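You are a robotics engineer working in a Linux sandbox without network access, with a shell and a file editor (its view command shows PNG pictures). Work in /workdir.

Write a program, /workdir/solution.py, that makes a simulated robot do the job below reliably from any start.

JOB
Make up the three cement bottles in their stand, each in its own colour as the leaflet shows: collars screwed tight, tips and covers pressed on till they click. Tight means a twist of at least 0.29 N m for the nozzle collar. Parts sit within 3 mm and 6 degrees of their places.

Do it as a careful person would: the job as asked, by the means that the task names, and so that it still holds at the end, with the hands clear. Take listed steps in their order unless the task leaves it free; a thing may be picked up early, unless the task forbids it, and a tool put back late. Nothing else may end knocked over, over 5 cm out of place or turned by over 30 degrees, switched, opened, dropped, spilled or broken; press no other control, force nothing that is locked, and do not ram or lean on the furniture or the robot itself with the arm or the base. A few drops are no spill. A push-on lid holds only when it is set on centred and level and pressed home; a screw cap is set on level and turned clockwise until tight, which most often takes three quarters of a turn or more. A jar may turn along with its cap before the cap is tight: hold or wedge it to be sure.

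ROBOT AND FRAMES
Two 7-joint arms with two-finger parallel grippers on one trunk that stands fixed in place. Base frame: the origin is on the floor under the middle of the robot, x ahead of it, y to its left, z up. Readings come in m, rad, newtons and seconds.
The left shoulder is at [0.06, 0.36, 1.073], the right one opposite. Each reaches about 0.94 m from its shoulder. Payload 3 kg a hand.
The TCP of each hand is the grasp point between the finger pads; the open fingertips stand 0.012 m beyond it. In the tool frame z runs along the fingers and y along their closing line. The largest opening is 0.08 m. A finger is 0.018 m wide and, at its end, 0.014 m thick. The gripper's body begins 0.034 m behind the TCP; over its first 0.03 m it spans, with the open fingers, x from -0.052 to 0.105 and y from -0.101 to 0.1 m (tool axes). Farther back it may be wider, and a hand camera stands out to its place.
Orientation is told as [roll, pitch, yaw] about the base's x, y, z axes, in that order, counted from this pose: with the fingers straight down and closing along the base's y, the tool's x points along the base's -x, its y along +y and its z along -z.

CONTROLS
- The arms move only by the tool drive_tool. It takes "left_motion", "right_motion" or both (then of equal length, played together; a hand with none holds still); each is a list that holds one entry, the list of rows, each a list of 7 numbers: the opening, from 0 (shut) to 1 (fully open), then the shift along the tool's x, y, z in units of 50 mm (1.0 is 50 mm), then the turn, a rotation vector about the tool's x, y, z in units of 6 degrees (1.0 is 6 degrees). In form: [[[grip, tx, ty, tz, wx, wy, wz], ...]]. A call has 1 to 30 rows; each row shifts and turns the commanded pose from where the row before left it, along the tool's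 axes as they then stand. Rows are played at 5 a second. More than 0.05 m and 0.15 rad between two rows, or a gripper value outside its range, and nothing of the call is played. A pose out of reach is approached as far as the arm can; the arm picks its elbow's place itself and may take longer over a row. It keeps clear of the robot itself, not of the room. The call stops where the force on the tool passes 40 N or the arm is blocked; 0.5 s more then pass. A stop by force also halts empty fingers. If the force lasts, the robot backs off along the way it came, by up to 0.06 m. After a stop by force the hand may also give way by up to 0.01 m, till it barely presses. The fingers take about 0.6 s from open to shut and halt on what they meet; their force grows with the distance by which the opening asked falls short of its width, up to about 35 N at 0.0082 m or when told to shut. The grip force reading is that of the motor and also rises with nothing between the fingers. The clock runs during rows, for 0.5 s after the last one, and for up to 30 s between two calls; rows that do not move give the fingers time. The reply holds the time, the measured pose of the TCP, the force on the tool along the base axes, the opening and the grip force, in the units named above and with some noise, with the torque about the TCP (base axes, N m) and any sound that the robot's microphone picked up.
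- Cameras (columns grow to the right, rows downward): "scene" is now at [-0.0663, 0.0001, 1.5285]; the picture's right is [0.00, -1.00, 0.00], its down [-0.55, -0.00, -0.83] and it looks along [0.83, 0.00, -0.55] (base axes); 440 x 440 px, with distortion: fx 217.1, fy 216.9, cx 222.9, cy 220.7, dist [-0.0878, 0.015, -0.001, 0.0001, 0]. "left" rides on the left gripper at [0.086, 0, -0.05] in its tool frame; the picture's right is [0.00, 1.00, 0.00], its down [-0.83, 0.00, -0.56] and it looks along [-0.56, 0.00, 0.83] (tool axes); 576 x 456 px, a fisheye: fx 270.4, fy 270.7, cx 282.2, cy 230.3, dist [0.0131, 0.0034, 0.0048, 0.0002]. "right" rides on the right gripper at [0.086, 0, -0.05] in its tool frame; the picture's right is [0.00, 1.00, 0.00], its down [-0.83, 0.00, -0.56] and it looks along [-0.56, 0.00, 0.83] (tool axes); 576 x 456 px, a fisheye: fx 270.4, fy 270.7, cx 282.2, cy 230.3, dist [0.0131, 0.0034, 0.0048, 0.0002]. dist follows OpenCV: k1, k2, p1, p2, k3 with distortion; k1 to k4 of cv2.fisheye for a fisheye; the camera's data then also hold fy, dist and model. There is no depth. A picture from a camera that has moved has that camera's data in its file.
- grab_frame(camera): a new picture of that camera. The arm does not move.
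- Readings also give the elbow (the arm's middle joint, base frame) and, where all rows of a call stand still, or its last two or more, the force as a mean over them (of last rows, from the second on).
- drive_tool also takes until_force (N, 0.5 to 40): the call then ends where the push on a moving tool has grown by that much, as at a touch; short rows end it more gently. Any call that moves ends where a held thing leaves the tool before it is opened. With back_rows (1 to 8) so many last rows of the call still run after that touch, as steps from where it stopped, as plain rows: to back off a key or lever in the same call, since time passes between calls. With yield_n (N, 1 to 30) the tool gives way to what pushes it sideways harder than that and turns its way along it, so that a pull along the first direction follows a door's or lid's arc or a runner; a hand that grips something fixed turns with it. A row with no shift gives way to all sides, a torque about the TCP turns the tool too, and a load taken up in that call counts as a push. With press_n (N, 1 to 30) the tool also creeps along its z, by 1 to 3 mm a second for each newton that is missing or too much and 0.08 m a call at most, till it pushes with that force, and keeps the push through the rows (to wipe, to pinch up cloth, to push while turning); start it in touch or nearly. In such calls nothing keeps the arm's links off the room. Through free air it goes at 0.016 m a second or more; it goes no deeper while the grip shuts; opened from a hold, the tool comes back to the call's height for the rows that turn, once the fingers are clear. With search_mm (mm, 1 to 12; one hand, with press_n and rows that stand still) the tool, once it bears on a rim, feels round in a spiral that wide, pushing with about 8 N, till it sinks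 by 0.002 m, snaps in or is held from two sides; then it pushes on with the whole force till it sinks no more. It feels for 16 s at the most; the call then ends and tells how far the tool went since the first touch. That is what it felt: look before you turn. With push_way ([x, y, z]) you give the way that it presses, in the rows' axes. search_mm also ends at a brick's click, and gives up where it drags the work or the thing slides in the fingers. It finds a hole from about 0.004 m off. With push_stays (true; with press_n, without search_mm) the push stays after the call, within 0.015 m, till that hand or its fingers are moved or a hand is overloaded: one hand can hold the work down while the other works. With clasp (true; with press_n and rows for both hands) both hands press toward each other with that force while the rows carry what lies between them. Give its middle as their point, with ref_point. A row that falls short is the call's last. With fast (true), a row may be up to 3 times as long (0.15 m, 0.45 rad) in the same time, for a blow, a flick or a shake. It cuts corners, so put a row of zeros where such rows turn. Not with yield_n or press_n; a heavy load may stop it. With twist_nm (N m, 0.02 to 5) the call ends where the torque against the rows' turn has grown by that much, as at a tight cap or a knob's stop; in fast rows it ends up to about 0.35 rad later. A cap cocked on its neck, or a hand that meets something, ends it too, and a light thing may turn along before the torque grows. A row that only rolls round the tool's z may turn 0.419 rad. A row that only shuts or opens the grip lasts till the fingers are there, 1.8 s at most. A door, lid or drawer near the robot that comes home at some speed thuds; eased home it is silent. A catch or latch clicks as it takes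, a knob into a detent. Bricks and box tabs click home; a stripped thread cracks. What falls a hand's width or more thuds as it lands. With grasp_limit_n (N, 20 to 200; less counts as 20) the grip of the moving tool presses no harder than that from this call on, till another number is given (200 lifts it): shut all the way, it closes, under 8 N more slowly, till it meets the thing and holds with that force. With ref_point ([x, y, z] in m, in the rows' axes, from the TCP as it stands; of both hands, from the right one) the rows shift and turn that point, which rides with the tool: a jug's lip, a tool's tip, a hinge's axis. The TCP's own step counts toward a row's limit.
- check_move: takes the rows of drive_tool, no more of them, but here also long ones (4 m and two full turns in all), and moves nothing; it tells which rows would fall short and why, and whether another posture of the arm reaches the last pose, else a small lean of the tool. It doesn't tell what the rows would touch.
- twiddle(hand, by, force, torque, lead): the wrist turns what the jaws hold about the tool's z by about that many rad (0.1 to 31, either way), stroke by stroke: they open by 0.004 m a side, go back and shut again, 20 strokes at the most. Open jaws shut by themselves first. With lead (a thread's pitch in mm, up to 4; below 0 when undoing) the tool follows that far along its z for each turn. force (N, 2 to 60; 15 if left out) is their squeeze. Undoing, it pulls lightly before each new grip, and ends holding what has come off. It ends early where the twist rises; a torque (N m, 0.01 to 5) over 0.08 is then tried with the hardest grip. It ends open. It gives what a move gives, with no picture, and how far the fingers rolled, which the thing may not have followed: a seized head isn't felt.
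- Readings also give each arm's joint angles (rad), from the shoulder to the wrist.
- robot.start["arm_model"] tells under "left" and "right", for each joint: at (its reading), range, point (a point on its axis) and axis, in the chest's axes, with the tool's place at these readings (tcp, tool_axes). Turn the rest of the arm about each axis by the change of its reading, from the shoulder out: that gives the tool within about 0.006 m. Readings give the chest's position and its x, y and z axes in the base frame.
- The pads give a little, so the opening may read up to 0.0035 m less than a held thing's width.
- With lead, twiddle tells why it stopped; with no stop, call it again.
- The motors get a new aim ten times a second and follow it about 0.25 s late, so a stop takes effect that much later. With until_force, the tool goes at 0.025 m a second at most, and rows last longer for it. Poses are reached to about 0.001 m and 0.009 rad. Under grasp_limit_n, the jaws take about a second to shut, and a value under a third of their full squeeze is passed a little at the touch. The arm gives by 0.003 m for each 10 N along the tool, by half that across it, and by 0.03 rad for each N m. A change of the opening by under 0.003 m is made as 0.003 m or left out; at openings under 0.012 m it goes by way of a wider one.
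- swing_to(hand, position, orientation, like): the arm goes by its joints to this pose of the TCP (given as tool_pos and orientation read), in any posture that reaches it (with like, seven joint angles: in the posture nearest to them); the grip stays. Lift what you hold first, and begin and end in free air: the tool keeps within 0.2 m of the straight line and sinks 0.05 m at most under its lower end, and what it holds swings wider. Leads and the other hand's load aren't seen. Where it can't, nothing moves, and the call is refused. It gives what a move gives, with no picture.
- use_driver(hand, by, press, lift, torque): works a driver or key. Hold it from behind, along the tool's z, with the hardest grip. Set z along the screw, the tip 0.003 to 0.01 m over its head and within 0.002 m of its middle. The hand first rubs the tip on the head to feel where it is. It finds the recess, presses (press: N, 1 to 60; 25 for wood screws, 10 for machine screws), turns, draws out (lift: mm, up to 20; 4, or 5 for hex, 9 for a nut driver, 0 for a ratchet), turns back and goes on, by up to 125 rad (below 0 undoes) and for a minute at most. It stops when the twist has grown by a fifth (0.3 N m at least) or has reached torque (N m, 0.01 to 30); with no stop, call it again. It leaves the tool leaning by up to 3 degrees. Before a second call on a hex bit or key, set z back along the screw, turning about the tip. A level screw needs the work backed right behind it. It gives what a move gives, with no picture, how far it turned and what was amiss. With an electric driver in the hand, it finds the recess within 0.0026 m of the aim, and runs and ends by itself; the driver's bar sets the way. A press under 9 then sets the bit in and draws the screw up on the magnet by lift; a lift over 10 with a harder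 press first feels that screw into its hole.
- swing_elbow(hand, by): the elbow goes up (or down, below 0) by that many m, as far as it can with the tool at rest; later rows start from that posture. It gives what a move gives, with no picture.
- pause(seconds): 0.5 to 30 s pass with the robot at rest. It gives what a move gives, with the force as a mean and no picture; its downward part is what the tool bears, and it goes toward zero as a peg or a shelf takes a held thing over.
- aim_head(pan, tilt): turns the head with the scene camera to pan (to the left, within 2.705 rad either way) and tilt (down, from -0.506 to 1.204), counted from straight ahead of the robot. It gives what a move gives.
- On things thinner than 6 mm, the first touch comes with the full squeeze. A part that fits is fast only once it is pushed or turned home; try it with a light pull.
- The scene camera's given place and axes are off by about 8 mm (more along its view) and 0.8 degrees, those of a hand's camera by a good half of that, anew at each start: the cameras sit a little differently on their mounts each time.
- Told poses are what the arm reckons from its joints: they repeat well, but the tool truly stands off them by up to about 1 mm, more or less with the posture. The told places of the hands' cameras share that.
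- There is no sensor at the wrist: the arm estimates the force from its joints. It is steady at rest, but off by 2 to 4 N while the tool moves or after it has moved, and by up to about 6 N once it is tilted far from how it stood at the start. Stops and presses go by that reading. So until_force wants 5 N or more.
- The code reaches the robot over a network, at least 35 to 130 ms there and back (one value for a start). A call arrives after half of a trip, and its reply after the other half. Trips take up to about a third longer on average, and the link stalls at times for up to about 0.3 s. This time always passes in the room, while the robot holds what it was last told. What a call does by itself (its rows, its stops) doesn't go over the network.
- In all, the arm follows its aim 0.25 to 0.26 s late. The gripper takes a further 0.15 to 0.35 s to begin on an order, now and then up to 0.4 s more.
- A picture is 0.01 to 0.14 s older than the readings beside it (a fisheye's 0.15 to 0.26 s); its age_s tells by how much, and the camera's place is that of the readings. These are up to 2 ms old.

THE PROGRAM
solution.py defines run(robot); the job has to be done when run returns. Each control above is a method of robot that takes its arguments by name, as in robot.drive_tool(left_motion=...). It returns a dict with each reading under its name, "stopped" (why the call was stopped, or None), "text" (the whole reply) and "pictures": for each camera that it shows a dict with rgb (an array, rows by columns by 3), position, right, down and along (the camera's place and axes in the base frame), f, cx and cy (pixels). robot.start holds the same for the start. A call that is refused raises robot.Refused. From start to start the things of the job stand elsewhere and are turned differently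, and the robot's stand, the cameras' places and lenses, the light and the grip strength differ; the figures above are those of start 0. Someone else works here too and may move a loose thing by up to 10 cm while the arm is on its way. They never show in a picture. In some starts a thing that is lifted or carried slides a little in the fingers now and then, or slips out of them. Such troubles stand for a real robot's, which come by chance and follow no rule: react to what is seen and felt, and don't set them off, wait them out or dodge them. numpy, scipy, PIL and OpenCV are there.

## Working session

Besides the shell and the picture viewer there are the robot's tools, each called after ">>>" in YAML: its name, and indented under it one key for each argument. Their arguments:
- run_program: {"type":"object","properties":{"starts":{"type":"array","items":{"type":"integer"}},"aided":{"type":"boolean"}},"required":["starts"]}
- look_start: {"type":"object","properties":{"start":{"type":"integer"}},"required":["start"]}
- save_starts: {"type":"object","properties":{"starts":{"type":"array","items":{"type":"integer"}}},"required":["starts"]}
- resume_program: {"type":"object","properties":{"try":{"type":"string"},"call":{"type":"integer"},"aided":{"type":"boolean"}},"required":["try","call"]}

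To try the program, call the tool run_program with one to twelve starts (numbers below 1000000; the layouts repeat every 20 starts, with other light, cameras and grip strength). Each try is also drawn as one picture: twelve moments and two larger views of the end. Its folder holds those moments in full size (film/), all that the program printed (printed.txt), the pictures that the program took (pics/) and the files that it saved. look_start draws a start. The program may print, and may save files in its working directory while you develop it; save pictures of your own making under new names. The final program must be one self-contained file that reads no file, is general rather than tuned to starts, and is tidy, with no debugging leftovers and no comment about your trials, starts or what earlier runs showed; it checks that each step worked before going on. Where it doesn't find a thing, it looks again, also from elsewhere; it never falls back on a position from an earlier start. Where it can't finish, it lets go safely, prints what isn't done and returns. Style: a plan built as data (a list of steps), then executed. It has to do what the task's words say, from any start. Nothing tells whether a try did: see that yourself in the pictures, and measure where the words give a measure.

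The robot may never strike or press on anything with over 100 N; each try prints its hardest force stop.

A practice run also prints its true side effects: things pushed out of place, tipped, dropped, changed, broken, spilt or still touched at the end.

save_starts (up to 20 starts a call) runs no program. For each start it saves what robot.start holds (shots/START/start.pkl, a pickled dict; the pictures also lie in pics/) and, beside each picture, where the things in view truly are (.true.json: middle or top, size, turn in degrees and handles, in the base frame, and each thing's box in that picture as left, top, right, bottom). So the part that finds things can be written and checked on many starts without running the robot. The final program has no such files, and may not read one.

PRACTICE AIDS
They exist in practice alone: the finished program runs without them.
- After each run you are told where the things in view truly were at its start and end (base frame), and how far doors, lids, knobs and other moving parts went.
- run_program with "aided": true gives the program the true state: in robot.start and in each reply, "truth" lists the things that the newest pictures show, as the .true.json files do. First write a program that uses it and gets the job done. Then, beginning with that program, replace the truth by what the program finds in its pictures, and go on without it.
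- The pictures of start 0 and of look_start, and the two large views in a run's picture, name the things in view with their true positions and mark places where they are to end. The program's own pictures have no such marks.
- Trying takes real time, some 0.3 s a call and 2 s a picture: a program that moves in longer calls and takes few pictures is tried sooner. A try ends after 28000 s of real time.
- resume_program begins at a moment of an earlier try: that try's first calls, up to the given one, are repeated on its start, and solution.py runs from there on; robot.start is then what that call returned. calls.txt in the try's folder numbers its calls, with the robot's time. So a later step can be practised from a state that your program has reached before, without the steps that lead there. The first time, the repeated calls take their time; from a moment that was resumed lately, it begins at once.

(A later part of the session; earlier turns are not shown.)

```bash
cd /workdir; tail -n +331 src/e_job.py; cat dev/addon.py dev/one_colour.py
```

```text
class Job(Handler):
    def find_things(self):
        for hand in self.hands:
            hand.go(np.array([0.52, 0.36 * hand.sign, 1.0]), FINGERS_DOWN)
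            hand.calibrate()
        self.stand = self.find_stand()
        for colour in COLOURS:
            base = Pocket(self.stand, colour)
            for kind in (BOTTLE, COLLAR, TIP, COVER):
                base = self.parts[kind.name, colour] = Part(kind, colour, base)
        self.survey(list(self.parts.values()))

    def seat_bottle(self, colour):
        bottle = self.parts['bottle', colour]
        hand, stance = self.bring(bottle)
        for place in self.probes(hand, stance, 1.2 * MM):
            if hand.go(place - 8 * MM * UP, step=2 * MM, until_force=7):
                break
        floor = place - BOTTLE.mouth * UP
        hand.go(floor - 3 * MM * UP, step=3 * MM, until_force=8)
        if hand.place[2] - floor[2] > 3.5 * MM:
            raise Trouble(f'the {bottle} stopped {(hand.place[2] - floor[2]) / MM:.0f} mm short of the floor of its pocket')
        self.let_go_on_base(hand, stance, 3.5 * MM)
        self.stand.empty.discard(bottle.base.index)

    def set_collar(self, colour):
        hand, stance = self.bring(self.parts['collar', colour])
        hand.go(stance.place - 6 * MM * UP, step=2 * MM, until_force=10)
        self.let_go_on_base(hand, stance, 3.5 * MM)

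    def run_down_collar(self, colour):
        """Turn a collar stroke by stroke till it sinks no further."""
        collar, hand = self.parts['collar', colour], self.left
        axes = tool_axes(hand.middle_yaw(collar.foot) + hand.TWIST_LIMIT)
        self.make_way_for(hand)
        hand.jaws(self.opening_for(collar, 7 * MM))
        if not collar.measure(self.look_both_sides(hand, collar.at(13.5 * MM), axes)):
            raise Trouble(f'the {collar} is not to be seen on its bottle')
        self.travel(hand, collar.at(13.5 * MM) + 35 * MM * UP, axes)
        if not hand.go(collar.at(14.5 * MM), axes, 5 * MM, until_force=8):
            raise Trouble(f'the hand met something on its way to the {collar}')
        for _ in range(8):
            before = collar.foot[2]
            hand.settle(collar.at(13.5 * MM), axes)
            hand.jaws(0.0)
            hand.roll(2 * hand.TWIST_LIMIT, 0.21, press_n=10)
            hand.go(hand.aim + 6 * MM * UP, step=3 * MM)
            hand.jaws(self.opening_for(collar, 7 * MM))
            views = [hand.look()]
            hand.roll(-2 * hand.TWIST_LIMIT)
            if not collar.measure(views + [hand.look()], 5 * MM):
                raise Trouble(f'the {collar} is not to be seen on its bottle')
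            if before - collar.foot[2] < 1.3 * MM and collar.foot[2] < collar.base.at(COLLAR_HOME + 3 * MM)[2]:
                hand.go(hand.aim + 40 * MM * UP, step=10 * MM)
                collar.state = RUN_DOWN
                return
        raise Trouble(f'the {collar} does not run down its thread')

    def hold_bottle(self, bottle):
        """Take a bottle from the front with the right hand level, just over the stand."""
        hand = self.right
        axes = self.stand.axes @ tool_axes(np.pi, -np.radians(87))
        ahead, aside = self.stand.axes[:, 0], self.stand.axes[:, 1]
        hand.jaws(self.opening_for(bottle, 8 * MM))
        if not hand.is_level:
            self.park(self.left)
            hand.swing_to(bottle.foot - 0.15 * ahead + 0.24 * UP, axes, [0.55, 1.0, 0.02, 1.59, -2.47, 1.0, -0.35])
        views = []
        for side in (20 * MM, -20 * MM):
            hand.go(bottle.foot - 65 * MM * ahead + side * aside + 65 * MM * UP, axes, 25 * MM)
            views.append(hand.look())
        if not bottle.measure(views):
            raise Trouble(f'the {bottle} is not where it was')
        place = bottle.at(49 * MM) - 8 * MM * ahead
        hand.settle(place - 40 * MM * ahead, axes)
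        if not hand.go(place, axes, 5 * MM, until_force=8):
            raise Trouble(f'the hand met something on its way to the {bottle}')
        hand.settle(place, axes)
        hand.jaws(0.0)

    def twist_felt(self):
        return (self.left.reading('wrist_torque')[2] - self.right.reading('wrist_torque')[2]) / 2

    def twist_tight(self, collar, axes):
        """Ratchet a collar with the left hand till both wrists have felt it to be tight in three strokes running."""
        hand, place, peaks = self.left, collar.at(13.5 * MM), []
        while len(peaks) < 3 or min(peaks[-3:]) < 0.32:
            if len(peaks) == 14:
                raise Trouble(f'the {collar} takes a twist of only {np.mean(peaks[-3:]):.2f} N m')
            hand.settle(place, axes)
            rest, twists = self.twist_felt(), []
            hand.jaws(0.0)
            while len(twists) < 6 and max(twists, default=0) < 0.6:
                hand.roll(np.radians(3))
                twists.append(self.twist_felt() - rest)
            peaks.append(np.mean(sorted(twists)[-2:]))
            hand.roll(-np.radians(1.5))
            hand.jaws(self.opening_for(collar, 4 * MM))
        return np.mean(peaks[-3:])

    def tighten_collar(self, colour):
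        collar, hand, holder = self.parts['collar', colour], self.left, self.right
        axes = self.stand.axes @ tool_axes(np.radians(42))
        self.hold_bottle(collar.base)
        self.travel(hand, collar.at(13.5 * MM) + 100 * MM * UP, axes)
        hand.jaws(self.opening_for(collar, 7 * MM))
        hand.settle(collar.at(13.5 * MM) + 90 * MM * UP, axes)
        if not hand.go(collar.at(14.5 * MM), axes, 5 * MM, until_force=8):
            raise Trouble(f'the hand met something on its way to the {collar}')
        if not collar.measure([hand.look()], 5 * MM):
            raise Trouble(f'the {collar} is not between the open fingers')
        print(f'The {collar} took a twist of about {self.twist_tight(collar, axes):.2f} N m.')
        hand.go(hand.aim + 110 * MM * UP, step=15 * MM)
        holder.jaws(self.opening_for(collar.base, 1 * MM))
        holder.jaws(self.opening_for(collar.base, 8 * MM))
        holder.go(holder.aim - 57 * MM * self.stand.axes[:, 0] + 3 * MM * UP, step=10 * MM)
        collar.base.measure([holder.look()])
        collar.state = TIGHT

    def push(self, hand, place, depth):
        """Aim that far below a pose, leaning against the way that the arm gives; returns the push in N."""
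        outward = unit((place - hand.shoulder) * [1, 1, 0])
        hand.go(place - depth * (UP + 0.12 * outward), step=1.5 * MM, until_force=30)
        return hand.reading('contact_force')[2]

    def press_home(self, hand, bearing_at):
        """Push harder and harder while the load keeps going in; returns whether it clicked."""
        rest = hand.reading('contact_force')[2]
        if not hand.go(bearing_at + 1 * MM * UP, step=2 * MM, until_force=7):
            return False
        for depth in np.arange(7, 31, 2.5) * MM:
            force = self.push(hand, bearing_at, depth) - rest
            if 'heard' in self.link.reply['text']:
                self.push(hand, bearing_at, depth + 2 * MM)
                return True
            if force > 27 or (force > 8 and bearing_at[2] - hand.place[2] < 1.3 * MM):
                break
        return False

    def click_on(self, part, entry):
        """Press a part onto its base; entry is the height over the seat at which it begins to bear."""
        hand, stance = self.bring(part)
        for place in self.probes(hand, stance, 1.8 * MM):
            if self.press_home(hand, place - (part.kind.mouth - part.kind.seat - entry) * UP):
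                break
        self.let_go_on_base(hand, stance, 2.5 * MM)

    def fit_tip(self, colour):
        self.click_on(self.parts['tip', colour], 6 * MM)

    def fit_cover(self, colour):
        self.click_on(self.parts['cover', colour], 5 * MM)

    def back_off(self):
        """After trouble: let go of whatever is not being carried, and get the hands off the work."""
        for hand in self.hands:
            if not hand.load and hand.opening == 0:
                hand.jaws(min(hand.OPEN, round(float(hand.reading('width')) + 10 * MM, 3)))
            if self.stand and hand.place[2] < self.board + 0.17:
                away = -60 * MM * self.stand.axes[:, 0] if hand.is_level else (110 if self.right.is_level else 35) * MM * UP
                hand.go(hand.aim + away, step=8 * MM)

    def clear_hands(self):
        for hand in self.hands:
            if hand.load:
                self.set_aside(hand)
            self.park(hand)


# ---------------------------------------------------------------- the plan

Step = namedtuple('Step', 'words action part state')
STAGES = [
    [('stand the {} bottle in its pocket', Job.seat_bottle, 'bottle', ON_BASE)],
    [('set the {} collar on its bottle', Job.set_collar, 'collar', ON_BASE),
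     ('screw the {} collar down', Job.run_down_collar, 'collar', RUN_DOWN)],
    [('tighten the {} collar', Job.tighten_collar, 'collar', TIGHT)],
    [('press the {} tip on', Job.fit_tip, 'tip', ON_BASE)],
    [('press the {} cover on', Job.fit_cover, 'cover', ON_BASE)],
]
PLAN = [Step(words.format(colour), action, (name, colour), state)
        for stage in STAGES for colour in COLOURS for words, action, name, state in stage]
TRIES = 6


def attempt(job, words, action, *arguments):
    """Try an action, and back off if there is trouble; returns whether it worked."""
    try:
        action(job, *arguments)
        return True
    except Trouble as trouble:
        print(f'{words}: {trouble}')
    if action is not Job.back_off:
        attempt(job, 'back off', Job.back_off)
    return False


def open_steps(job):
    return [step for step in PLAN if step.part not in job.parts or job.parts[step.part].state < step.state]


def next_step(job, tries):
    """The first open step that is still worth trying and waits for no other on its bottle."""
    firsts = {step.part[1]: step for step in reversed(open_steps(job))}
    return next((step for step in PLAN if step in firsts.values() and tries[step] < TRIES), None)


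def run(robot):
    job, tries = Job(robot), Counter()
    if any(attempt(job, 'find the stand and the parts', Job.find_things) for _ in range(3)):
        while step := next_step(job, tries):
            tries[step] += 1
            if not attempt(job, step.words, step.action, step.part[1]) and tries[step] == TRIES:
                attempt(job, 'clear the hands', Job.clear_hands)
        any(attempt(job, 'clear the hands', Job.clear_hands) for _ in range(3))
    undone = [step.words for step in open_steps(job)]
    print('Not done: ' + '; '.join(undone) if undone else 'All three bottles are made up.')


# ======================= development logging (not part of the final program)
import pickle, time, traceback
np.set_printoptions(suppress=True, precision=1, linewidth=220)
_T = {'truth': [], 'n': 0, 't0': time.time(), 'job': None, 'calls': 0, 'last': {}}
_NAMES = {'bottle': 'banded', 'collar': 'collar', 'tip': 'dispensing', 'cover': 'cover'}
_LOG = []
def _truth(part, foot, axis):
    mid = foot + axis * part.shape.height / 2
    c = [t for t in _T['truth'] if _NAMES[part.kind.name] in t['name']]
    if not c: return ''
    t = min(c, key=lambda t: length(np.array(t['centre']) - mid))
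    return f"err {(mid - t['centre']) / MM} tilt {np.degrees(length(swing(UP, axis))):.1f}/{t['tilt']} yaw {t['yaw']}"
def _look(self):
    self.link.call('pause', seconds=0.5)
    rep = self.link.robot.grab_frame(camera=self.side); _T['calls'] += 1
    picture = rep['pictures'][self.side]
    _T['truth'] = rep.get('truth') or []
    v = View(picture, self.place + self.axes @ self.lens, self.axes @ self.lens_axes)
    v.number = _T['calls']
    _LOG.append(dict(n=v.number, side=self.side, origin=v.origin, axes=v.axes, place=self.place, tool=self.axes, width=float(self.reading('width')),
                     cam={k: picture[k] for k in ('f', 'fy', 'cx', 'cy', 'dist')}, truth=_T['truth'], load=self.load and (str(self.load), self.load_foot.copy(), self.load_axes.copy())))
    return v
Hand.look = _look
_call0 = Link.call
def _call(self, control, **a):
    _T['calls'] += 1
    rep = _call0(self, control, **a)
    extra = [l[:110] for l in rep['text'].split('\n') if not l.startswith(('left', 'right', 'chest', 'head', 'time_s')) and l.strip()]
    if rep['stopped'] or any('heard' in l for l in extra): print(f"   #{_T['calls']} {control}", (rep['stopped'] or '')[:90], [l for l in extra if not l.startswith('stopped')])
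    elif 'search_mm' in a: print(f"   #{_T['calls']} search", rep['text'].split('time_s')[0][:400], extra)
    return rep
Link.call = _call
_fit0 = fit
def fit(*a, **k):
    r = _fit0(*a, **k); _T['fit'] = r; return r
_measure0 = Part.measure
def _measure(self, views, *a, **k):
    before = self.foot
    ok = _measure0(self, views, *a, **k)
    foot, axes, m = _T['fit']
    print(f"   #{views[-1].number} {self} {'ok' if ok else 'NO'} {foot / MM} moved {length(foot - before) / MM:.1f} m {m:.2f} sh {self.shown(views, foot, axes):.2f}", _truth(self, foot, axes[:, 2]))
    return ok
Part.measure = _measure
_smeasure0 = Stand.measure
def _smeasure(self, views, *a):
    ok = _smeasure0(self, views, *a); top, axes, m = _T['fit']
    print(f"   #{views[-1].number} stand {'ok' if ok else 'NO'} {top / MM} yaw {np.degrees(turn_of(axes)[2]):.1f} m {m:.2f}", [(t['centre'], t['yaw']) for t in _T['truth'] if t['name'] == 'bottle stand'])
    return ok
Stand.measure = _smeasure
_check0 = Handler.check_load
def _check(self, hand, view):
    part = hand.load; f0, a0 = hand.load_foot, hand.load_axes
    r = _check0(self, hand, view)
    foot, axes, m = _T['fit']
    f1, a1 = (foot - hand.place) @ hand.axes, hand.axes.T @ axes
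    print(f"   #{view.number} load {r} d {(f1 - f0) / MM} rot {np.degrees(swing(a0[:, 2], a1[:, 2]))} m {m:.2f} sh {part.shown([view], foot, axes):.2f} w {hand.reading('width') / MM:.1f} | prior", _truth(part, hand.place + hand.axes @ f0, hand.axes @ a0[:, 2]), '| fit', _truth(part, foot, axes[:, 2]))
    return r
Handler.check_load = _check
_choose0 = Handler.choose_grasp
def _choose(self, part, goals):
    t = time.process_time(); hand, st, goal = _choose0(self, part, goals)
    p = hand.posture(st.place, st.axes)
    print(f"   grasp {part} {hand.side} cost {st.cost:.2f} yaw {np.degrees(p[6]):.0f} lean {np.degrees(length(p[3:6])):.0f} cam {st.axes[2, 0]:.2f} goal {[g is goal for g in goals].index(True)} cpu {time.process_time() - t:.1f}")
    return hand, st, goal
Handler.choose_grasp = _choose
_search0 = Bench.search
def _search(self, views, parts):
    t = time.process_time(); _search0(self, views, parts)
    print(f"   #{views[-1].number} search cpu {time.process_time() - t:.1f}")
    for p in parts:
        if p.foot is not None: print(f"      found {p} {p.foot / MM} iou {np.mean([v.match(p.shape, p.colour, p.foot, p.axes).overlap for v in views]):.2f}", _truth(p, p.foot, p.axes[:, 2]))
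        elif len(parts) < 3: print(f"      not found {p}", [(t['centre'], t['tilt'], t['yaw']) for t in _T['truth'] if _NAMES[p.kind.name] in t['name']])
Bench.search = _search
_push0 = Job.push
def _push(self, hand, place, depth):
    f = _push0(self, hand, place, depth)
    tr = [(t['name'][:5], t['centre'], t['tilt']) for t in self.link.reply.get('truth') or [] if 'stand' not in t['name'] and 'board' not in t['name'] and length((np.array(t['centre']) - hand.place)[:2]) < 0.015]
    print(f"      push {depth / MM:.0f} at {(hand.place - place) / MM} F {hand.reading('contact_force')}", tr)
    return f
Job.push = _push
_roll0 = Hand.roll
def _roll(self, angle, *a, **k):
    _roll0(self, angle, *a, **k)
    if abs(angle) < 0.1:
        o = _T['job'].right
        tr = [(t['name'][:3], t['yaw']) for t in self.link.reply.get('truth') or [] if ('banded' in t['name'] or 'collar' in t['name']) and length((np.array(t['centre']) - self.place)[:2]) < 0.01]
        print(f"      twist {np.degrees(angle):.0f} {tr} L {self.reading('wrist_torque')[2]:.2f} R {o.reading('wrist_torque')[2]:.2f} lag {np.degrees(turn_of(self.axes @ self.aim_axes.T)[2]):.1f} FL {self.reading('contact_force')} FR {o.reading('contact_force')}")
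Hand.roll = _roll
_STATES = []
def _state(job):
    import copy
    return copy.deepcopy(dict(stand=job.stand and dict(job.stand.__dict__),
        parts={k: {a: b for a, b in p.__dict__.items() if a not in ('kind', 'base')} for k, p in job.parts.items()},
        hands=[{a: (b and (b.kind.name, b.colour)) if a == 'load' else b for a, b in h.__dict__.items() if a != 'link'} for h in job.hands]))
if RESUME:
    import base64
    _words, _T['calls'], _S = pickle.loads(base64.b64decode(RESUME))
    Job.find_things = lambda self: None
    _init0 = Bench.__init__
    def _init(self, robot):
        _init0(self, robot)
        self.stand = Stand(_S['stand']['top'], 0.0); self.stand.__dict__.update(_S['stand'])
        for colour in COLOURS:
            base = Pocket(self.stand, colour)
            for kind in (BOTTLE, COLLAR, TIP, COVER):
                base = self.parts[kind.name, colour] = Part(kind, colour, base)
                base.__dict__.update(_S['parts'][kind.name, colour])
        for h, d in zip(self.hands, _S['hands']):
            h.__dict__.update(d); h.load = h.load and self.parts[h.load]
    Bench.__init__ = _init
_attempt0 = attempt
def attempt(job, words, action, *a):
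    _T['job'] = job
    print(f"== #{_T['calls']} t={job.link.reply['time_s']:.0f} real {time.time() - _T['t0']:.0f} cpu {time.process_time():.0f}: {words}")
    if STOP_AT and words.startswith(STOP_AT): raise StopIteration
    _STATES.append((words, _T['calls'], _state(job)))
    return _attempt0(job, words, action, *a)
_run0 = run
def run(robot):
    import os
    globals()['robot'] = robot; exec(EXTRA, globals())
    try: _run0(robot)
    except StopIteration: pass
    except Exception: traceback.print_exc()
    pickle.dump(_LOG, open('views.pkl', 'wb')); pickle.dump(_STATES, open('states.pkl', 'wb'))
_c = list(COLOURS)[int(abs(robot.start['left_tool_pos'][0]) * 1e4) % 3]
PLAN[:] = [s for s in PLAN if s.part[1] == _c]
```

```bash
cd /workdir; for s in 0 1 2 3 4 5 6 7; do echo "--- $s"; grep -v "twist \|push \|found \|search cpu" runs/029_start$s/printed.txt | grep -v "^   #[0-9]* \(stand ok\|load False\|.* ok \)" | cut -c1-230; done | head -220
```

```text
--- 0
== #0 t=0 real 0 cpu 1: find the stand and the parts
== #30 t=34 real 60 cpu 6: stand the blue bottle in its pocket
   grasp blue bottle left cost 0.01 yaw 0 lean 0 cam 0.00 goal 0 cpu 0.7
   grasp blue bottle left cost 0.00 yaw 0 lean 0 cam 0.00 goal 0 cpu 0.7
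   #70 drive_tool stopped in row 6 (left hand): the force on the tool changed by as much as was asked; the c []
   #73 drive_tool stopped in row 6 (left hand): the force on the tool changed by as much as was asked; the c []
   #80 drive_tool stopped in row 5 (left hand): the force on the tool changed by as much as was asked; the c []
   #88 drive_tool stopped in row 6 (left hand): the force on the tool changed by as much as was asked; the c []
== #98 t=103 real 187 cpu 10: set the blue collar on its bottle
   grasp blue collar right cost 0.20 yaw 90 lean 23 cam -0.39 goal 0 cpu 0.3
   #108 blue collar NO [ 827.9 -305.2  728.5] moved 0.0 m 0.00 sh 0.00 err [ -2.1 -60.2   0.2] tilt 0.0/0 yaw -90.0
   grasp blue collar right cost 0.29 yaw -15 lean 23 cam -0.39 goal 0 cpu 0.2
   grasp blue collar right cost 0.18 yaw -15 lean 23 cam -0.39 goal 0 cpu 0.2
   #130 load True d [-0.4 -0.5 -1.2] rot [ 3.4  0.1 -1.4] m 0.37 sh 0.85 w 25.2 | prior err [-0.3 -0.7 -2.1] tilt 0.4/4 yaw -93.0 | fit err [-0.2 -0.2 -0.9] tilt 4.0/4 yaw -93.0
== #153 t=168 real 279 cpu 15: screw the blue collar down
== #231 t=278 real 453 cpu 18: tighten the blue collar
== #302 t=356 real 594 cpu 20: press the blue tip on
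   grasp blue tip right cost 0.21 yaw 90 lean 23 cam -0.39 goal 0 cpu 0.3
   grasp blue tip right cost 0.14 yaw 90 lean 23 cam -0.39 goal 0 cpu 0.4
   #339 load True d [ 1.4 -0.   0.5] rot [ 0.2  0.  -0.1] m 0.49 sh 0.77 w 11.2 | prior err [-0.5  0.7 -1.1] tilt 0.1/2 yaw -149.0 | fit err [-1.5  0.2 -2.1] tilt 0.3/2 yaw -149.0
   #348 load True d [-1.2  0.1 -1. ] rot [-0.2  0.1  0.1] m 0.51 sh 0.75 w 11.2 | prior err [-1.6 -0.6 -2.2] tilt 0.2/2 yaw -150.0 | fit err [-1.  -0.2 -0.8] tilt 0.4/2 yaw -150.0
   #359 drive_tool  ['heard: snap']
== #371 t=433 real 709 cpu 24: press the blue cover on
   grasp blue cover right cost 0.07 yaw 45 lean 23 cam -0.39 goal 0 cpu 0.4
   grasp blue cover right cost 0.07 yaw 45 lean 23 cam -0.39 goal 0 cpu 0.4
   #395 load True d [-1.6  0.   0.9] rot [ 0.1 -0.  -0. ] m 0.37 sh 0.73 w 12.4 | prior err [ 0.1  0.7 -0.8] tilt 0.7/0 yaw -90.0 | fit err [ 1.3  2.  -1. ] tilt 0.7/0 yaw -90.0
   #402 load True d [ 1.   0.1 -0.8] rot [-0.4 -0.   0.2] m 0.56 sh 0.83 w 12.4 | prior err [ 1.1  1.4 -0.7] tilt 0.3/1 yaw -90.0 | fit err [ 0.2  0.4 -0.4] tilt 0.6/1 yaw -90.0
   #414 drive_tool  ['heard: snap']
== #425 t=492 real 820 cpu 28: clear the hands
All three bottles are made up.
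--- 1
== #0 t=0 real 0 cpu 1: find the stand and the parts
   #12 stand NO [ 518.3  121.8 1080. ] yaw 36.0 m 0.00 [([0.755, 0.055, 0.742], -90.0)]
== #30 t=38 real 66 cpu 8: stand the green bottle in its pocket
   grasp green bottle left cost 0.07 yaw 30 lean 0 cam 0.00 goal 0 cpu 0.8
   grasp green bottle left cost 0.06 yaw 30 lean 0 cam 0.00 goal 0 cpu 0.6
   #68 drive_tool stopped in row 6 (left hand): the force on the tool changed by as much as was asked; the c []
== #78 t=92 real 163 cpu 12: set the green collar on its bottle
   grasp green collar right cost 0.36 yaw -30 lean 14 cam -0.25 goal 0 cpu 0.4
   grasp green collar right cost 0.35 yaw -30 lean 14 cam -0.25 goal 0 cpu 0.5
   #105 load True d [ 0.3  0.4 -2.4] rot [-4.  0.  1.] m 0.61 sh 0.91 w 25.7 | prior err [-0.3  1.  -2.6] tilt 0.7/5 yaw -90.0 | fit err [-1.3  0.9 -0.4] tilt 4.5/5 yaw -90.0
== #129 t=154 real 245 cpu 16: screw the green collar down
== #209 t=274 real 421 cpu 19: tighten the green collar
== #281 t=360 real 564 cpu 20: press the green tip on
   grasp green tip right cost 0.15 yaw 45 lean 23 cam -0.39 goal 0 cpu 0.4
   grasp green tip right cost 0.07 yaw 45 lean 23 cam -0.39 goal 0 cpu 0.4
   #331 drive_tool  ['heard: snap']
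== #343 t=436 real 674 cpu 24: press the green cover on
   grasp green cover right cost 0.13 yaw 75 lean 23 cam -0.39 goal 0 cpu 0.6
   grasp green cover right cost 0.11 yaw 75 lean 23 cam -0.39 goal 0 cpu 0.7
   #369 load True d [-0.9 -0.2  0.9] rot [-0.6 -0.   0.3] m 0.42 sh 0.76 w 12.0 | prior err [-0.   0.9  0.3] tilt 0.9/0 yaw -89.0 | fit err [ 0.6  2.  -0.1] tilt 1.1/0 yaw -89.0
   #376 load True d [ 1.2  0.2 -1.1] rot [ 0.3 -0.3 -0.1] m 0.70 sh 0.88 w 12.0 | prior err [ 0.5  0.4 -0.7] tilt 0.2/1 yaw -133.0 | fit err [-1.1 -0.2 -0.2] tilt 0.6/1 yaw -133.0
   #388 drive_tool  ['heard: snap']
== #399 t=500 real 792 cpu 29: clear the hands
All three bottles are made up.
--- 2
== #0 t=0 real 0 cpu 1: find the stand and the parts
   #12 stand NO [ 513.9  116.  1085.4] yaw 33.0 m 0.00 [([0.755, 0.055, 0.742], -90.0)]
== #30 t=38 real 67 cpu 8: stand the yellow bottle in its pocket
   grasp yellow bottle left cost 0.08 yaw -30 lean 0 cam 0.00 goal 0 cpu 0.7
   grasp yellow bottle left cost 0.06 yaw -30 lean 0 cam 0.00 goal 0 cpu 0.6
   #69 load True d [ 1.1  0.2 -0.7] rot [-0.2 -0.1 -0. ] m 0.72 sh 0.98 w 41.2 | prior err [ 0.2 -1.1  0.7] tilt 0.3/1 yaw -90.0 | fit err [-0.8 -0.4  1.4] tilt 0.3/1 yaw -90.0
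   #78 drive_tool stopped in row 5 (left hand): the force on the tool changed by as much as was asked; the c []
   #86 drive_tool stopped in row 6 (left hand): the force on the tool changed by as much as was asked; the c []
== #96 t=108 real 191 cpu 13: set the yellow collar on its bottle
   grasp yellow collar right cost 0.81 yaw 90 lean 14 cam -0.25 goal 0 cpu 0.6
   grasp yellow collar right cost 0.56 yaw 90 lean 14 cam -0.25 goal 0 cpu 0.6
   #124 load True d [-1.3  0.3 -1.6] rot [-3.   0.   0.8] m 0.51 sh 0.87 w 25.8 | prior err [-0.4  0.3 -2.8] tilt 0.5/4 yaw -90.0 | fit err [ 0.1  1.2 -0.9] tilt 3.2/4 yaw -90.0
   #140 load True d [ 1.2  0.  -1.2] rot [ 0.1  0.  -0. ] m 0.54 sh 0.89 w 25.6 | prior err [ 2.4  1.4 -0.9] tilt 0.2/1 yaw -135.0 | fit err [ 1.3  0.5 -0.1] tilt 0.3/1 yaw -135.0
== #159 t=180 real 296 cpu 17: screw the yellow collar down
== #238 t=294 real 466 cpu 20: tighten the yellow collar
== #311 t=381 real 610 cpu 22: press the yellow tip on
   grasp yellow tip right cost 0.27 yaw -45 lean 23 cam -0.39 goal 0 cpu 0.8
   grasp yellow tip right cost 0.10 yaw -45 lean 23 cam -0.39 goal 0 cpu 0.8
   #355 drive_tool  ['heard: snap']
== #367 t=452 real 722 cpu 26: press the yellow cover on
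   grasp yellow cover left cost 0.03 yaw -45 lean 23 cam -0.39 goal 0 cpu 1.0
   grasp yellow cover left cost 0.01 yaw -45 lean 23 cam -0.39 goal 0 cpu 1.0
   #417 drive_tool  ['heard: snap']
== #428 t=525 real 833 cpu 32: clear the hands
All three bottles are made up.
--- 3
== #0 t=0 real 0 cpu 1: find the stand and the parts
   #12 stand NO [ 521.3  124.7 1075.6] yaw 39.0 m 0.00 [([0.755, 0.055, 0.742], -90.0)]
== #30 t=35 real 62 cpu 8: stand the yellow bottle in its pocket
   grasp yellow bottle left cost 0.08 yaw -30 lean 0 cam 0.00 goal 0 cpu 0.6
   grasp yellow bottle left cost 0.06 yaw -30 lean 0 cam 0.00 goal 0 cpu 0.6
   #70 load True d [ 1.   0.2 -0.9] rot [-0.3  0.  -0. ] m 0.72 sh 0.97 w 41.4 | prior err [-0.1 -0.8  0.3] tilt 0.1/1 yaw -90.0 | fit err [-1.  -0.3  1.2] tilt 0.4/1 yaw -90.0
   #80 drive_tool stopped in row 6 (left hand): the force on the tool changed by as much as was asked; the c []
   #88 drive_tool stopped in row 6 (left hand): the force on the tool changed by as much as was asked; the c []
== #98 t=102 real 190 cpu 12: set the yellow collar on its bottle
   grasp yellow collar right cost 0.80 yaw 90 lean 14 cam -0.25 goal 0 cpu 0.4
   grasp yellow collar right cost 0.73 yaw 90 lean 14 cam -0.25 goal 0 cpu 0.5
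   #130 load True d [ 0.7  0.1 -1. ] rot [-0.2 -0.   0. ] m 0.62 sh 0.89 w 25.3 | prior err [ 0.7 -0.3 -0.9] tilt 0.2/1 yaw -150.0 | fit err [-0.2 -0.7 -0.1] tilt 0.4/1 yaw -150.0
== #149 t=160 real 269 cpu 16: screw the yellow collar down
== #232 t=273 real 450 cpu 19: tighten the yellow collar
== #296 t=346 real 582 cpu 21: press the yellow tip on
   grasp yellow tip right cost 0.22 yaw -45 lean 23 cam -0.39 goal 0 cpu 0.7
   grasp yellow tip right cost 0.10 yaw -45 lean 23 cam -0.39 goal 0 cpu 0.6
   #327 load True d [ 0.2 -0.  -1.5] rot [ 0.2 -0.2 -0.1] m 0.68 sh 0.88 w 10.9 | prior err [ 0.8 -0.5 -0.9] tilt 0.4/1 yaw -90.0 | fit err [0.2 0.1 0.4] tilt 0.7/1 yaw -90.0
   #334 load True d [ 2.2 -0.   0.1] rot [ 0.2  0.  -0.1] m 0.57 sh 0.84 w 10.9 | prior err [-0.3  0.1 -0.4] tilt 0.4/1 yaw -45.0 | fit err [-2.3  0.1 -1.4] tilt 0.6/1 yaw -45.0
   #356 drive_tool  ['heard: snap']
== #368 t=427 real 700 cpu 25: press the yellow cover on
   grasp yellow cover left cost 0.03 yaw -45 lean 23 cam -0.39 goal 0 cpu 0.8
   grasp yellow cover left cost 0.01 yaw -45 lean 23 cam -0.39 goal 0 cpu 1.1
   #417 drive_tool  ['heard: snap']
== #428 t=494 real 820 cpu 30: clear the hands
All three bottles are made up.
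--- 4
== #0 t=0 real 0 cpu 1: find the stand and the parts
== #30 t=37 real 61 cpu 6: stand the yellow bottle in its pocket
   grasp yellow bottle left cost 0.08 yaw -30 lean 0 cam 0.00 goal 0 cpu 0.7
   grasp yellow bottle left cost 0.06 yaw -30 lean 0 cam 0.00 goal 0 cpu 0.6
   #72 drive_tool stopped in row 6 (left hand): the force on the tool changed by as much as was asked; the c []
== #82 t=90 real 160 cpu 11: set the yellow collar on its bottle
   grasp yellow collar right cost 0.90 yaw 90 lean 14 cam -0.25 goal 0 cpu 0.5
   grasp yellow collar right cost 0.66 yaw 90 lean 14 cam -0.25 goal 0 cpu 0.6
   #108 load True d [-1.3  0.4 -1.2] rot [-3.6  0.1  0.9] m 0.45 sh 0.86 w 25.9 | prior err [-0.9 -1.  -2. ] tilt 0.4/5 yaw -90.0 | fit err [-0.4 -0.  -0.5] tilt 4.0/5 yaw -90.0
== #134 t=149 real 238 cpu 15: screw the yellow collar down
== #201 t=242 real 376 cpu 18: tighten the yellow collar
== #273 t=323 real 525 cpu 19: press the yellow tip on
   grasp yellow tip right cost 0.21 yaw -60 lean 14 cam -0.25 goal 0 cpu 0.8
   grasp yellow tip right cost 0.20 yaw -45 lean 23 cam -0.39 goal 0 cpu 0.6
   #325 drive_tool  ['heard: snap']
== #335 t=395 real 627 cpu 24: press the yellow cover on
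   grasp yellow cover left cost 0.03 yaw -45 lean 23 cam -0.39 goal 0 cpu 0.9
   grasp yellow cover left cost 0.01 yaw -45 lean 23 cam -0.39 goal 0 cpu 1.3
   #382 drive_tool  ['heard: snap']
== #393 t=462 real 739 cpu 29: clear the hands
All three bottles are made up.
--- 5
== #0 t=0 real 0 cpu 1: find the stand and the parts
   #12 stand NO [ 517.4  121.7 1077.2] yaw 39.0 m 0.00 [([0.755, 0.055, 0.742], -90.0)]
== #30 t=37 real 65 cpu 8: stand the yellow bottle in its pocket
   grasp yellow bottle left cost 0.08 yaw -30 lean 0 cam 0.00 goal 0 cpu 0.7
   grasp yellow bottle left cost 0.06 yaw -30 lean 0 cam 0.00 goal 0 cpu 0.6
   #76 drive_tool stopped in row 6 (left hand): the force on the tool changed by as much as was asked; the c []
== #86 t=98 real 170 cpu 12: set the yellow collar on its bottle
   grasp yellow collar right cost 0.75 yaw 90 lean 14 cam -0.25 goal 0 cpu 0.5
   grasp yellow collar right cost 0.78 yaw 90 lean 14 cam -0.25 goal 0 cpu 0.5
   #111 load True d [-0.7  0.2 -1.5] rot [-2.7  0.1  0.7] m 0.49 sh 0.88 w 25.6 | prior err [-0.2 -0.2 -2.8] tilt 0.6/3 yaw -90.0 | fit err [ 0.3  0.1 -1.2] tilt 2.9/3 yaw -90.0
   #127 drive_tool stopped in row 5 (right hand): the force on the tool changed by as much as was asked; the  []
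== #136 t=157 real 249 cpu 16: screw the yellow collar down
== #205 t=256 real 394 cpu 18: tighten the yellow collar
== #278 t=339 real 557 cpu 20: press the yellow tip on
   grasp yellow tip right cost 0.20 yaw -45 lean 23 cam -0.39 goal 0 cpu 0.7
   grasp yellow tip right cost 0.24 yaw -45 lean 23 cam -0.39 goal 0 cpu 0.7
   #311 load True d [ 2.6 -0.2  0.8] rot [ 0.2 -0.  -0.1] m 0.44 sh 0.77 w 10.9 | prior err [ 0.2 -0.5  1.1] tilt 0.1/0 yaw -30.0 | fit err [-1.8 -1.1 -0.7] tilt 0.3/0 yaw -30.0
   #319 load True d [-1.6  0.  -0.7] rot [-0.1  0.1  0. ] m 0.57 sh 0.77 w 10.9 | prior err [-1.7 -0.7 -1.6] tilt 0.1/0 yaw -30.0 | fit err [-0.5 -0.4 -0.3] tilt 0.0/0 yaw -30.0
   #328 load True d [1.6 0.  0.8] rot [-0.  0.  0.] m 0.48 sh 0.77 w 10.9 | prior err [-0.3 -0.3  0.3] tilt 0.1/0 yaw -30.0 | fit err [-1.5 -0.6 -1. ] tilt 0.1/0 yaw -30.0
   #342 drive_tool  ['heard: snap']
== #352 t=423 real 687 cpu 25: press the yellow cover on
   grasp yellow cover left cost 0.03 yaw -45 lean 23 cam -0.39 goal 0 cpu 0.9
   grasp yellow cover left cost 0.01 yaw -45 lean 23 cam -0.39 goal 0 cpu 1.0
   #378 load True d [-1.5  0.1  0.1] rot [-0.3 -0.1  0.1] m 0.66 sh 0.92 w 12.5 | prior err [-0.7  0.4 -0.4] tilt 0.3/0 yaw -90.0 | fit err [ 0.3 -0.7  0.2] tilt 0.2/0 yaw -90.0
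   #396 drive_tool  ['heard: snap']
== #407 t=490 real 801 cpu 30: clear the hands
All three bottles are made up.
--- 6
== #0 t=0 real 0 cpu 1: find the stand and the parts
find the stand and the parts: not to be seen: green tip
== #156 t=194 real 275 cpu 14: back off
== #157 t=196 real 277 cpu 14: find the stand and the parts
== #196 t=241 real 348 cpu 20: stand the blue bottle in its pocket
   grasp blue bottle left cost 0.00 yaw 0 lean 0 cam 0.00 goal 0 cpu 0.7
   grasp blue bottle left cost 0.00 yaw 0 lean 0 cam 0.00 goal 0 cpu 0.7
   #243 drive_tool stopped in row 6 (left hand): the force on the tool changed by as much as was asked; the c []
== #253 t=301 real 441 cpu 25: set the blue collar on its bottle
   grasp blue collar right cost 0.21 yaw 90 lean 23 cam -0.39 goal 0 cpu 0.3
   grasp blue collar right cost 0.15 yaw 90 lean 23 cam -0.39 goal 0 cpu 0.3
   #278 load True d [-0.7 -0.4 -1.5] rot [ 2.7  0.2 -1. ] m 0.42 sh 0.72 w 25.5 | prior err [ 0.1  0.  -1.8] tilt 1.7/3 yaw -90.0 | fit err [-0.2  0.1 -0.1] tilt 3.1/3 yaw -90.0
== #304 t=359 real 531 cpu 29: screw the blue collar down
== #382 t=470 real 692 cpu 32: tighten the blue collar
== #458 t=552 real 853 cpu 34: press the blue tip on
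   grasp blue tip right cost 0.72 yaw 60 lean 23 cam -0.39 goal 0 cpu 0.5
   grasp blue tip right cost 0.68 yaw 60 lean 23 cam -0.39 goal 0 cpu 0.5
   #507 drive_tool  ['heard: snap']
== #517 t=621 real 941 cpu 38: press the blue cover on
   grasp blue cover right cost 0.16 yaw 90 lean 23 cam -0.39 goal 0 cpu 0.4
   #525 blue cover NO [ 751.6 -234.7  735.1] moved 0.0 m 0.00 sh 0.00 err [71.6  0.3 -0.9] tilt 0.0/0 yaw -90.0
   grasp blue cover right cost 0.05 yaw 15 lean 23 cam -0.39 goal 0 cpu 0.5
   grasp blue cover right cost 0.01 yaw 15 lean 23 cam -0.39 goal 0 cpu 0.4
   #567 drive_tool  ['heard: snap']
== #578 t=688 real 1065 cpu 44: clear the hands
All three bottles are made up.
--- 7
== #0 t=0 real 0 cpu 1: find the stand and the parts
== #39 t=47 real 80 cpu 7: stand the yellow bottle in its pocket
   grasp yellow bottle left cost 0.08 yaw -30 lean 0 cam 0.00 goal 0 cpu 0.6
   grasp yellow bottle left cost 0.06 yaw -30 lean 0 cam 0.00 goal 0 cpu 0.6
   #84 drive_tool stopped in row 6 (left hand): the force on the tool changed by as much as was asked; the c []
== #94 t=112 real 192 cpu 11: set the yellow collar on its bottle
   grasp yellow collar right cost 0.74 yaw 90 lean 14 cam -0.25 goal 0 cpu 0.5
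   grasp yellow collar right cost 0.78 yaw 90 lean 14 cam -0.25 goal 0 cpu 0.6
   #122 load True d [-1.1  0.3 -1.1] rot [-2.7  0.1  0.7] m 0.51 sh 0.81 w 25.7 | prior err [-0.1 -1.7 -1.4] tilt 0.6/3 yaw -90.0 | fit err [ 0.3 -0.9 -0. ] tilt 2.9/3 yaw -90.0
== #145 t=174 real 277 cpu 15: screw the yellow collar down
== #229 t=292 real 468 cpu 19: tighten the yellow collar
== #303 t=376 real 619 cpu 20: press the yellow tip on
   grasp yellow tip right cost 0.21 yaw -45 lean 23 cam -0.39 goal 0 cpu 0.6
   grasp yellow tip right cost 0.10 yaw -45 lean 23 cam -0.39 goal 0 cpu 0.8
   #331 load True d [0.9 0.  1. ] rot [-0.5  0.   0.2] m 0.53 sh 0.80 w 10.9 | prior err [-0.4  0.7  0.1] tilt 0.6/0 yaw -90.0 | fit err [-0.8  0.9 -1.1] tilt 0.3/0 yaw -90.0
   #338 load True d [-1.2 -0.2 -0.7] rot [ 0.4  0.2 -0.2] m 0.59 sh 0.71 w 10.9 | prior err [-0.6 -0.8 -0.4] tilt 0.6/0 yaw -30.0 | fit err [ 0.2 -0.7  0.7] tilt 0.4/0 yaw -30.0
   #348 drive_tool  ['heard: snap']
== #358 t=448 real 727 cpu 25: press the yellow cover on
   grasp yellow cover left cost 0.03 yaw -45 lean 23 cam -0.39 goal 0 cpu 1.1
   grasp yellow cover left cost 0.01 yaw -45 lean 23 cam -0.39 goal 0 cpu 1.0
   #407 drive_tool  ['heard: snap']
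== #418 t=521 real 847 cpu 30: clear the hands
All three bottles are made up.
```

```bash
cd /workdir; head -90 runs/029_start6/printed.txt | cut -c1-200; cat dev/rv.py
```

```text
== #0 t=0 real 0 cpu 1: find the stand and the parts
   #12 stand ok [753.2  55.6 751.2] yaw 0.3 m 1.00 [([0.755, 0.055, 0.742], -90.0)]
   #21 search cpu 2.0
      found blue collar [ 830.8 -304.1  729.3] iou 0.92 err [0.8 0.9 1.1] tilt 0.0/0 yaw -90.0
      found green collar [ 830.8 -183.8  729.3] iou 0.90 err [0.8 1.2 1.1] tilt 0.0/0 yaw -90.0
      found green cover [ 750.8 -284.3  736.1] iou 0.59 err [70.8  0.7  0.1] tilt 0.0/0 yaw -90.0
      found yellow collar [ 830.1 -244.1  729.4] iou 0.91 err [0.1 0.9 1.1] tilt 0.0/0 yaw -90.0
      found yellow tip [ 750.8 -184.5  735.8] iou 0.67 err [0.8 0.5 0.2] tilt 0.0/0 yaw -90.0
   #30 search cpu 1.0
      found blue bottle [717.4 385.3 728.9] iou 0.77 err [-2.6  0.3  0.9] tilt 0.0/0 yaw -90.0
      found green bottle [808.5 331.  726. ] iou 0.88 err [-1.5  1.  -2. ] tilt 0.0/0 yaw -90.0
      found yellow bottle [805.3 435.2 727.8] iou 0.86 err [-4.7  0.2 -0.2] tilt 0.0/0 yaw -90.0
   #39 search cpu 1.0
      found blue tip [ 751.5 -233.9  737.1] iou 0.76 err [1.5 1.1 1.5] tilt 0.0/0 yaw -90.0
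      found yellow cover [ 681.7 -184.5  737. ] iou 0.81 err [1.7 0.5 1. ] tilt 0.0/0 yaw -90.0
   #48 search cpu 0.5
      found blue cover [ 750.3 -233.   733.9] iou 0.57 err [70.3  2.  -2.1] tilt 0.0/0 yaw -90.0
      not found green tip [([0.75, -0.235, 0.752], 0, -90.0), ([0.75, -0.285, 0.752], 0, -90.0), ([0.75, -0.185, 0.752], 0, -90.0)]
   #57 search cpu 0.2
      not found green tip [([0.75, -0.235, 0.752], 0, -90.0), ([0.75, -0.285, 0.752], 0, -90.0), ([0.75, -0.185, 0.752], 0, -90.0)]
   #66 search cpu 0.1
      not found green tip [([0.75, -0.235, 0.752], 0, -90.0), ([0.75, -0.285, 0.752], 0, -90.0), ([0.75, -0.185, 0.752], 0, -90.0)]
   #75 search cpu 0.1
      not found green tip [([0.75, -0.235, 0.752], 0, -90.0), ([0.75, -0.285, 0.752], 0, -90.0), ([0.75, -0.185, 0.752], 0, -90.0)]
   #84 search cpu 0.1
      not found green tip [([0.75, -0.235, 0.752], 0, -90.0), ([0.75, -0.285, 0.752], 0, -90.0), ([0.75, -0.185, 0.752], 0, -90.0)]
   #93 search cpu 0.1
      not found green tip [([0.75, -0.235, 0.752], 0, -90.0), ([0.75, -0.285, 0.752], 0, -90.0), ([0.75, -0.185, 0.752], 0, -90.0)]
   #102 search cpu 0.0
      not found green tip [([0.75, -0.235, 0.752], 0, -90.0), ([0.75, -0.285, 0.752], 0, -90.0), ([0.75, -0.185, 0.752], 0, -90.0)]
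   #111 search cpu 0.1
      not found green tip [([0.75, -0.235, 0.752], 0, -90.0), ([0.75, -0.285, 0.752], 0, -90.0), ([0.75, -0.185, 0.752], 0, -90.0)]
   #120 search cpu 0.1
      not found green tip [([0.75, -0.235, 0.752], 0, -90.0), ([0.75, -0.285, 0.752], 0, -90.0), ([0.75, -0.185, 0.752], 0, -90.0)]
   #129 search cpu 0.2
      not found green tip [([0.75, -0.235, 0.752], 0, -90.0), ([0.75, -0.285, 0.752], 0, -90.0), ([0.75, -0.185, 0.752], 0, -90.0)]
   #138 search cpu 0.2
      not found green tip [([0.75, -0.235, 0.752], 0, -90.0), ([0.75, -0.285, 0.752], 0, -90.0), ([0.75, -0.185, 0.752], 0, -90.0)]
   #147 search cpu 0.2
      not found green tip [([0.75, -0.235, 0.752], 0, -90.0), ([0.75, -0.285, 0.752], 0, -90.0), ([0.75, -0.185, 0.752], 0, -90.0)]
   #156 search cpu 0.2
      not found green tip [([0.75, -0.235, 0.752], 0, -90.0), ([0.75, -0.285, 0.752], 0, -90.0), ([0.75, -0.185, 0.752], 0, -90.0)]
find the stand and the parts: not to be seen: green tip
== #156 t=194 real 275 cpu 14: back off
== #157 t=196 real 277 cpu 14: find the stand and the parts
   #169 stand ok [753.3  55.5 751.5] yaw 0.2 m 1.00 [([0.755, 0.055, 0.742], -90.0)]
   #178 search cpu 2.1
      found blue collar [ 832.8 -304.6  727.9] iou 0.91 err [ 2.8  0.4 -0.4] tilt 0.0/0 yaw -90.0
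      found blue tip [ 752.  -234.4  736.4] iou 0.75 err [2.  0.6 0.8] tilt 0.0/0 yaw -90.0
      found green collar [ 833.5 -183.4  727.7] iou 0.88 err [ 3.5  1.6 -0.5] tilt 0.0/0 yaw -90.0
      found green tip [ 752.6 -284.8  736.3] iou 0.81 err [2.6 0.2 0.7] tilt 0.0/0 yaw -90.0
      found yellow collar [ 832.3 -244.1  728.1] iou 0.92 err [ 2.3  0.9 -0.1] tilt 0.0/0 yaw -90.0
      found yellow tip [ 751.6 -184.2  735.1] iou 0.68 err [ 1.6  0.8 -0.5] tilt 0.0/0 yaw -90.0
   #187 search cpu 0.9
      found blue bottle [717.9 385.3 728.8] iou 0.77 err [-2.1  0.3  0.8] tilt 0.0/0 yaw -90.0
      found green bottle [809.  330.9 726.2] iou 0.88 err [-1.   0.9 -1.8] tilt 0.0/0 yaw -90.0
      found yellow bottle [806.4 435.1 727.5] iou 0.86 err [-3.6  0.1 -0.5] tilt 0.0/0 yaw -90.0
   #196 search cpu 0.8
      found blue cover [ 751.6 -234.7  735.1] iou 0.57 err [71.6  0.3 -0.9] tilt 0.0/0 yaw -90.0
      found green cover [ 752.4 -285.6  734.8] iou 0.63 err [72.4 -0.6 -1.2] tilt 0.0/0 yaw -90.0
      found yellow cover [ 681.9 -185.2  736.7] iou 0.82 err [ 1.9 -0.2  0.7] tilt 0.0/0 yaw -90.0
== #196 t=241 real 348 cpu 20: stand the blue bottle in its pocket
   grasp blue bottle left cost 0.00 yaw 0 lean 0 cam 0.00 goal 0 cpu 0.7
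   #206 blue bottle ok [718.6 385.5 727.6] moved 1.4 m 0.83 sh 0.95 err [-1.3  0.4 -0.4] tilt 0.2/0 yaw -90.0
   grasp blue bottle left cost 0.00 yaw 0 lean 0 cam 0.00 goal 0 cpu 0.7
   #225 load False d [-0.5 -0.2  0.6] rot [ 0.2  0.3 -0. ] m 0.70 sh 0.96 w 41.4 | prior err [-1.3  0.3 -0. ] tilt 0.3/0 yaw -90.0 | fit err [-0.7  0.3 -0.6] tilt 0.4/0 yaw -90.0
   #232 stand ok [754.7  55.5 753.7] yaw 0.1 m 0.87 [([0.755, 0.055, 0.742], -90.0)]
   #232 load False d [-0.5 -0.3  0.6] rot [ 0.3  0.3 -0. ] m 0.72 sh 0.93 w 41.4 | prior err [-1.2  0.4 -1. ] tilt 0.3/0 yaw -104.0 | fit err [-0.5  0.2 -1.6] tilt 0.7/0 yaw -104.0
   #241 load False d [-0.3 -0.3  0.6] rot [ 0.2  0.4 -0. ] m 0.70 sh 0.94 w 41.4 | prior err [-1.3  1.3 -0.1] tilt 0.3/0 yaw -105.0 | fit err [-0.7  1.1 -0.7] tilt 0.2/0 yaw -105.0
   #243 drive_tool stopped in row 6 (left hand): the force on the tool changed by as much as was asked; the c []
   #253 blue bottle ok [753.8 131.4 733.8] moved 1.0 m 0.61 sh 0.79 err [-1.2  0.3 -0.2] tilt 0.1/0 yaw -103.0
== #253 t=301 real 441 cpu 25: set the blue collar on its bottle
   grasp blue collar right cost 0.21 yaw 90 lean 23 cam -0.39 goal 0 cpu 0.3
   #263 blue collar ok [ 830.2 -304.1  728.3] moved 2.6 m 0.94 sh 0.88 err [0.2 0.5 0.1] tilt 1.4/0 yaw -90.0
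   grasp blue collar right cost 0.15 yaw 90 lean 23 cam -0.39 goal 0 cpu 0.3
   #278 load True d [-0.7 -0.4 -1.5] rot [ 2.7  0.2 -1. ] m 0.42 sh 0.72 w 25.5 | prior err [ 0.1  0.  -1.8] tilt 1.7/3 yaw -90.0 | fit err [-0.2  0.1 -0.1] tilt 3.1/3 yaw -90.0
   #285 blue bottle ok [756.8 131.4 734.3] moved 3.1 m 0.67 sh 0.82 err [0.9 0.1 0.3] tilt 1.5/0 yaw -103.0
   #285 load False d [ 0.5 -0.1 -0.4] rot [ 0.1  0.1 -0. ] m 0.39 sh 0.77 w 25.5 | prior err [-0.4  0.6  0.3] tilt 0.4/2 yaw -164.0 | fit err [-0.9  0.4  0.5] tilt 0.3/2 yaw -164.0
   #294 load False d [-0.3  0.2  0.4] rot [-0.4  0.   0.1] m 0.30 sh 0.78 w 25.5 | prior err [-0.   0.7  0. ] tilt 0.5/1 yaw -164.0 | fit err [ 0.4  0.9 -0.2] tilt 0.8/1 yaw -164.0
   #304 blue collar ok [754.7 131.3 807.8] moved 1.1 m 0.86 sh 0.88 err [-0.4  0.3 -0.4] tilt 0.5/0 yaw -164.0
== #304 t=359 real 531 cpu 29: screw the blue collar down
   #314 blue collar ok [754.3 131.5 806.2] moved 1.7 m 0.93 sh 0.90 err [-0.7  0.6 -2.1] tilt 0.4/0 yaw -164.0
   #327 blue collar ok [755.6 130.7 805.1] moved 1.9 m 0.63 sh 0.84 err [-0.4 -0.3 -1.2] tilt 0.2/0 yaw -88.0
   #341 blue collar ok [754.6 130.  803.4] moved 2.1 m 0.64 sh 0.83 err [-0.4 -0.  -0.8] tilt 0.1/0 yaw -11.0
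   #354 blue collar ok [754.4 129.5 801.3] moved 2.2 m 0.67 sh 0.83 err [-0.5  0.6 -1. ] tilt 0.2/0 yaw 65.0
   #368 blue collar ok [755.1 129.3 800. ] moved 1.5 m 0.52 sh 0.82 err [ 0.1  0.3 -0.3] tilt 0.2/0 yaw 141.0
   #381 blue collar ok [755.8 129.6 799.4] moved 0.9 m 0.62 sh 0.82 err [-0.2  0.6 -0.9] tilt 0.1/0 yaw -142.0
== #382 t=470 real 692 cpu 32: tighten the blue collar
   #392 blue bottle ok [757.2 129.8 733.4] moved 1.9 m 0.48 sh 0.74 err [ 0.3  0.6 -0.6] tilt 1.3/0 yaw -92.0
   #414 blue collar ok [756.  129.9 799.8] moved 0.5 m 0.51 sh 0.80 err [-0.2 -0.1 -0.5] tilt 0.5/0 yaw -142.0
import pickle, glob, os, sys, time
from PIL import Image
exec(''.join(open('/workdir/src/'+f).read() for f in sorted(os.listdir('/workdir/src')) if f.endswith('.py')))
np.set_printoptions(suppress=True, precision=2, linewidth=220)
_s=open('/workdir/dev/vt.py').read(); exec(_s[_s.index('def draw'):_s.index('def pad_mount')])
class Run:
    def __init__(s, name):
        s.dir=glob.glob(f'/workdir/runs/{name}*')[0]
        s.log={e['n']:e for e in pickle.load(open(s.dir+'/views.pkl','rb'))}
        fs=sorted((f for f in glob.glob(s.dir+'/pics/*.png') if not os.path.basename(f).startswith('000') and 'scene' not in f),key=lambda f:int(os.path.basename(f).split('_')[0]))
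        s.files=dict(zip(s.log,fs[len(fs)-len(s.log):] if len(fs)>=len(s.log) else fs))
        if len(fs)!=len(s.log): print('pictures',len(fs),'log',len(s.log))
    def view(s,n):
        e=s.log[n]; f=s.files[n]
        v=View(dict(e['cam'],rgb=np.array(Image.open(f))[...,:3]),e['origin'],e['axes']); v.e=e; v.number=n; return v
def paintmap(v): return (np.dstack([v.paint['yellow'],v.paint['green']+v.paint['yellow'],v.paint['blue']]).clip(0,1)*255).astype(np.uint8)
```

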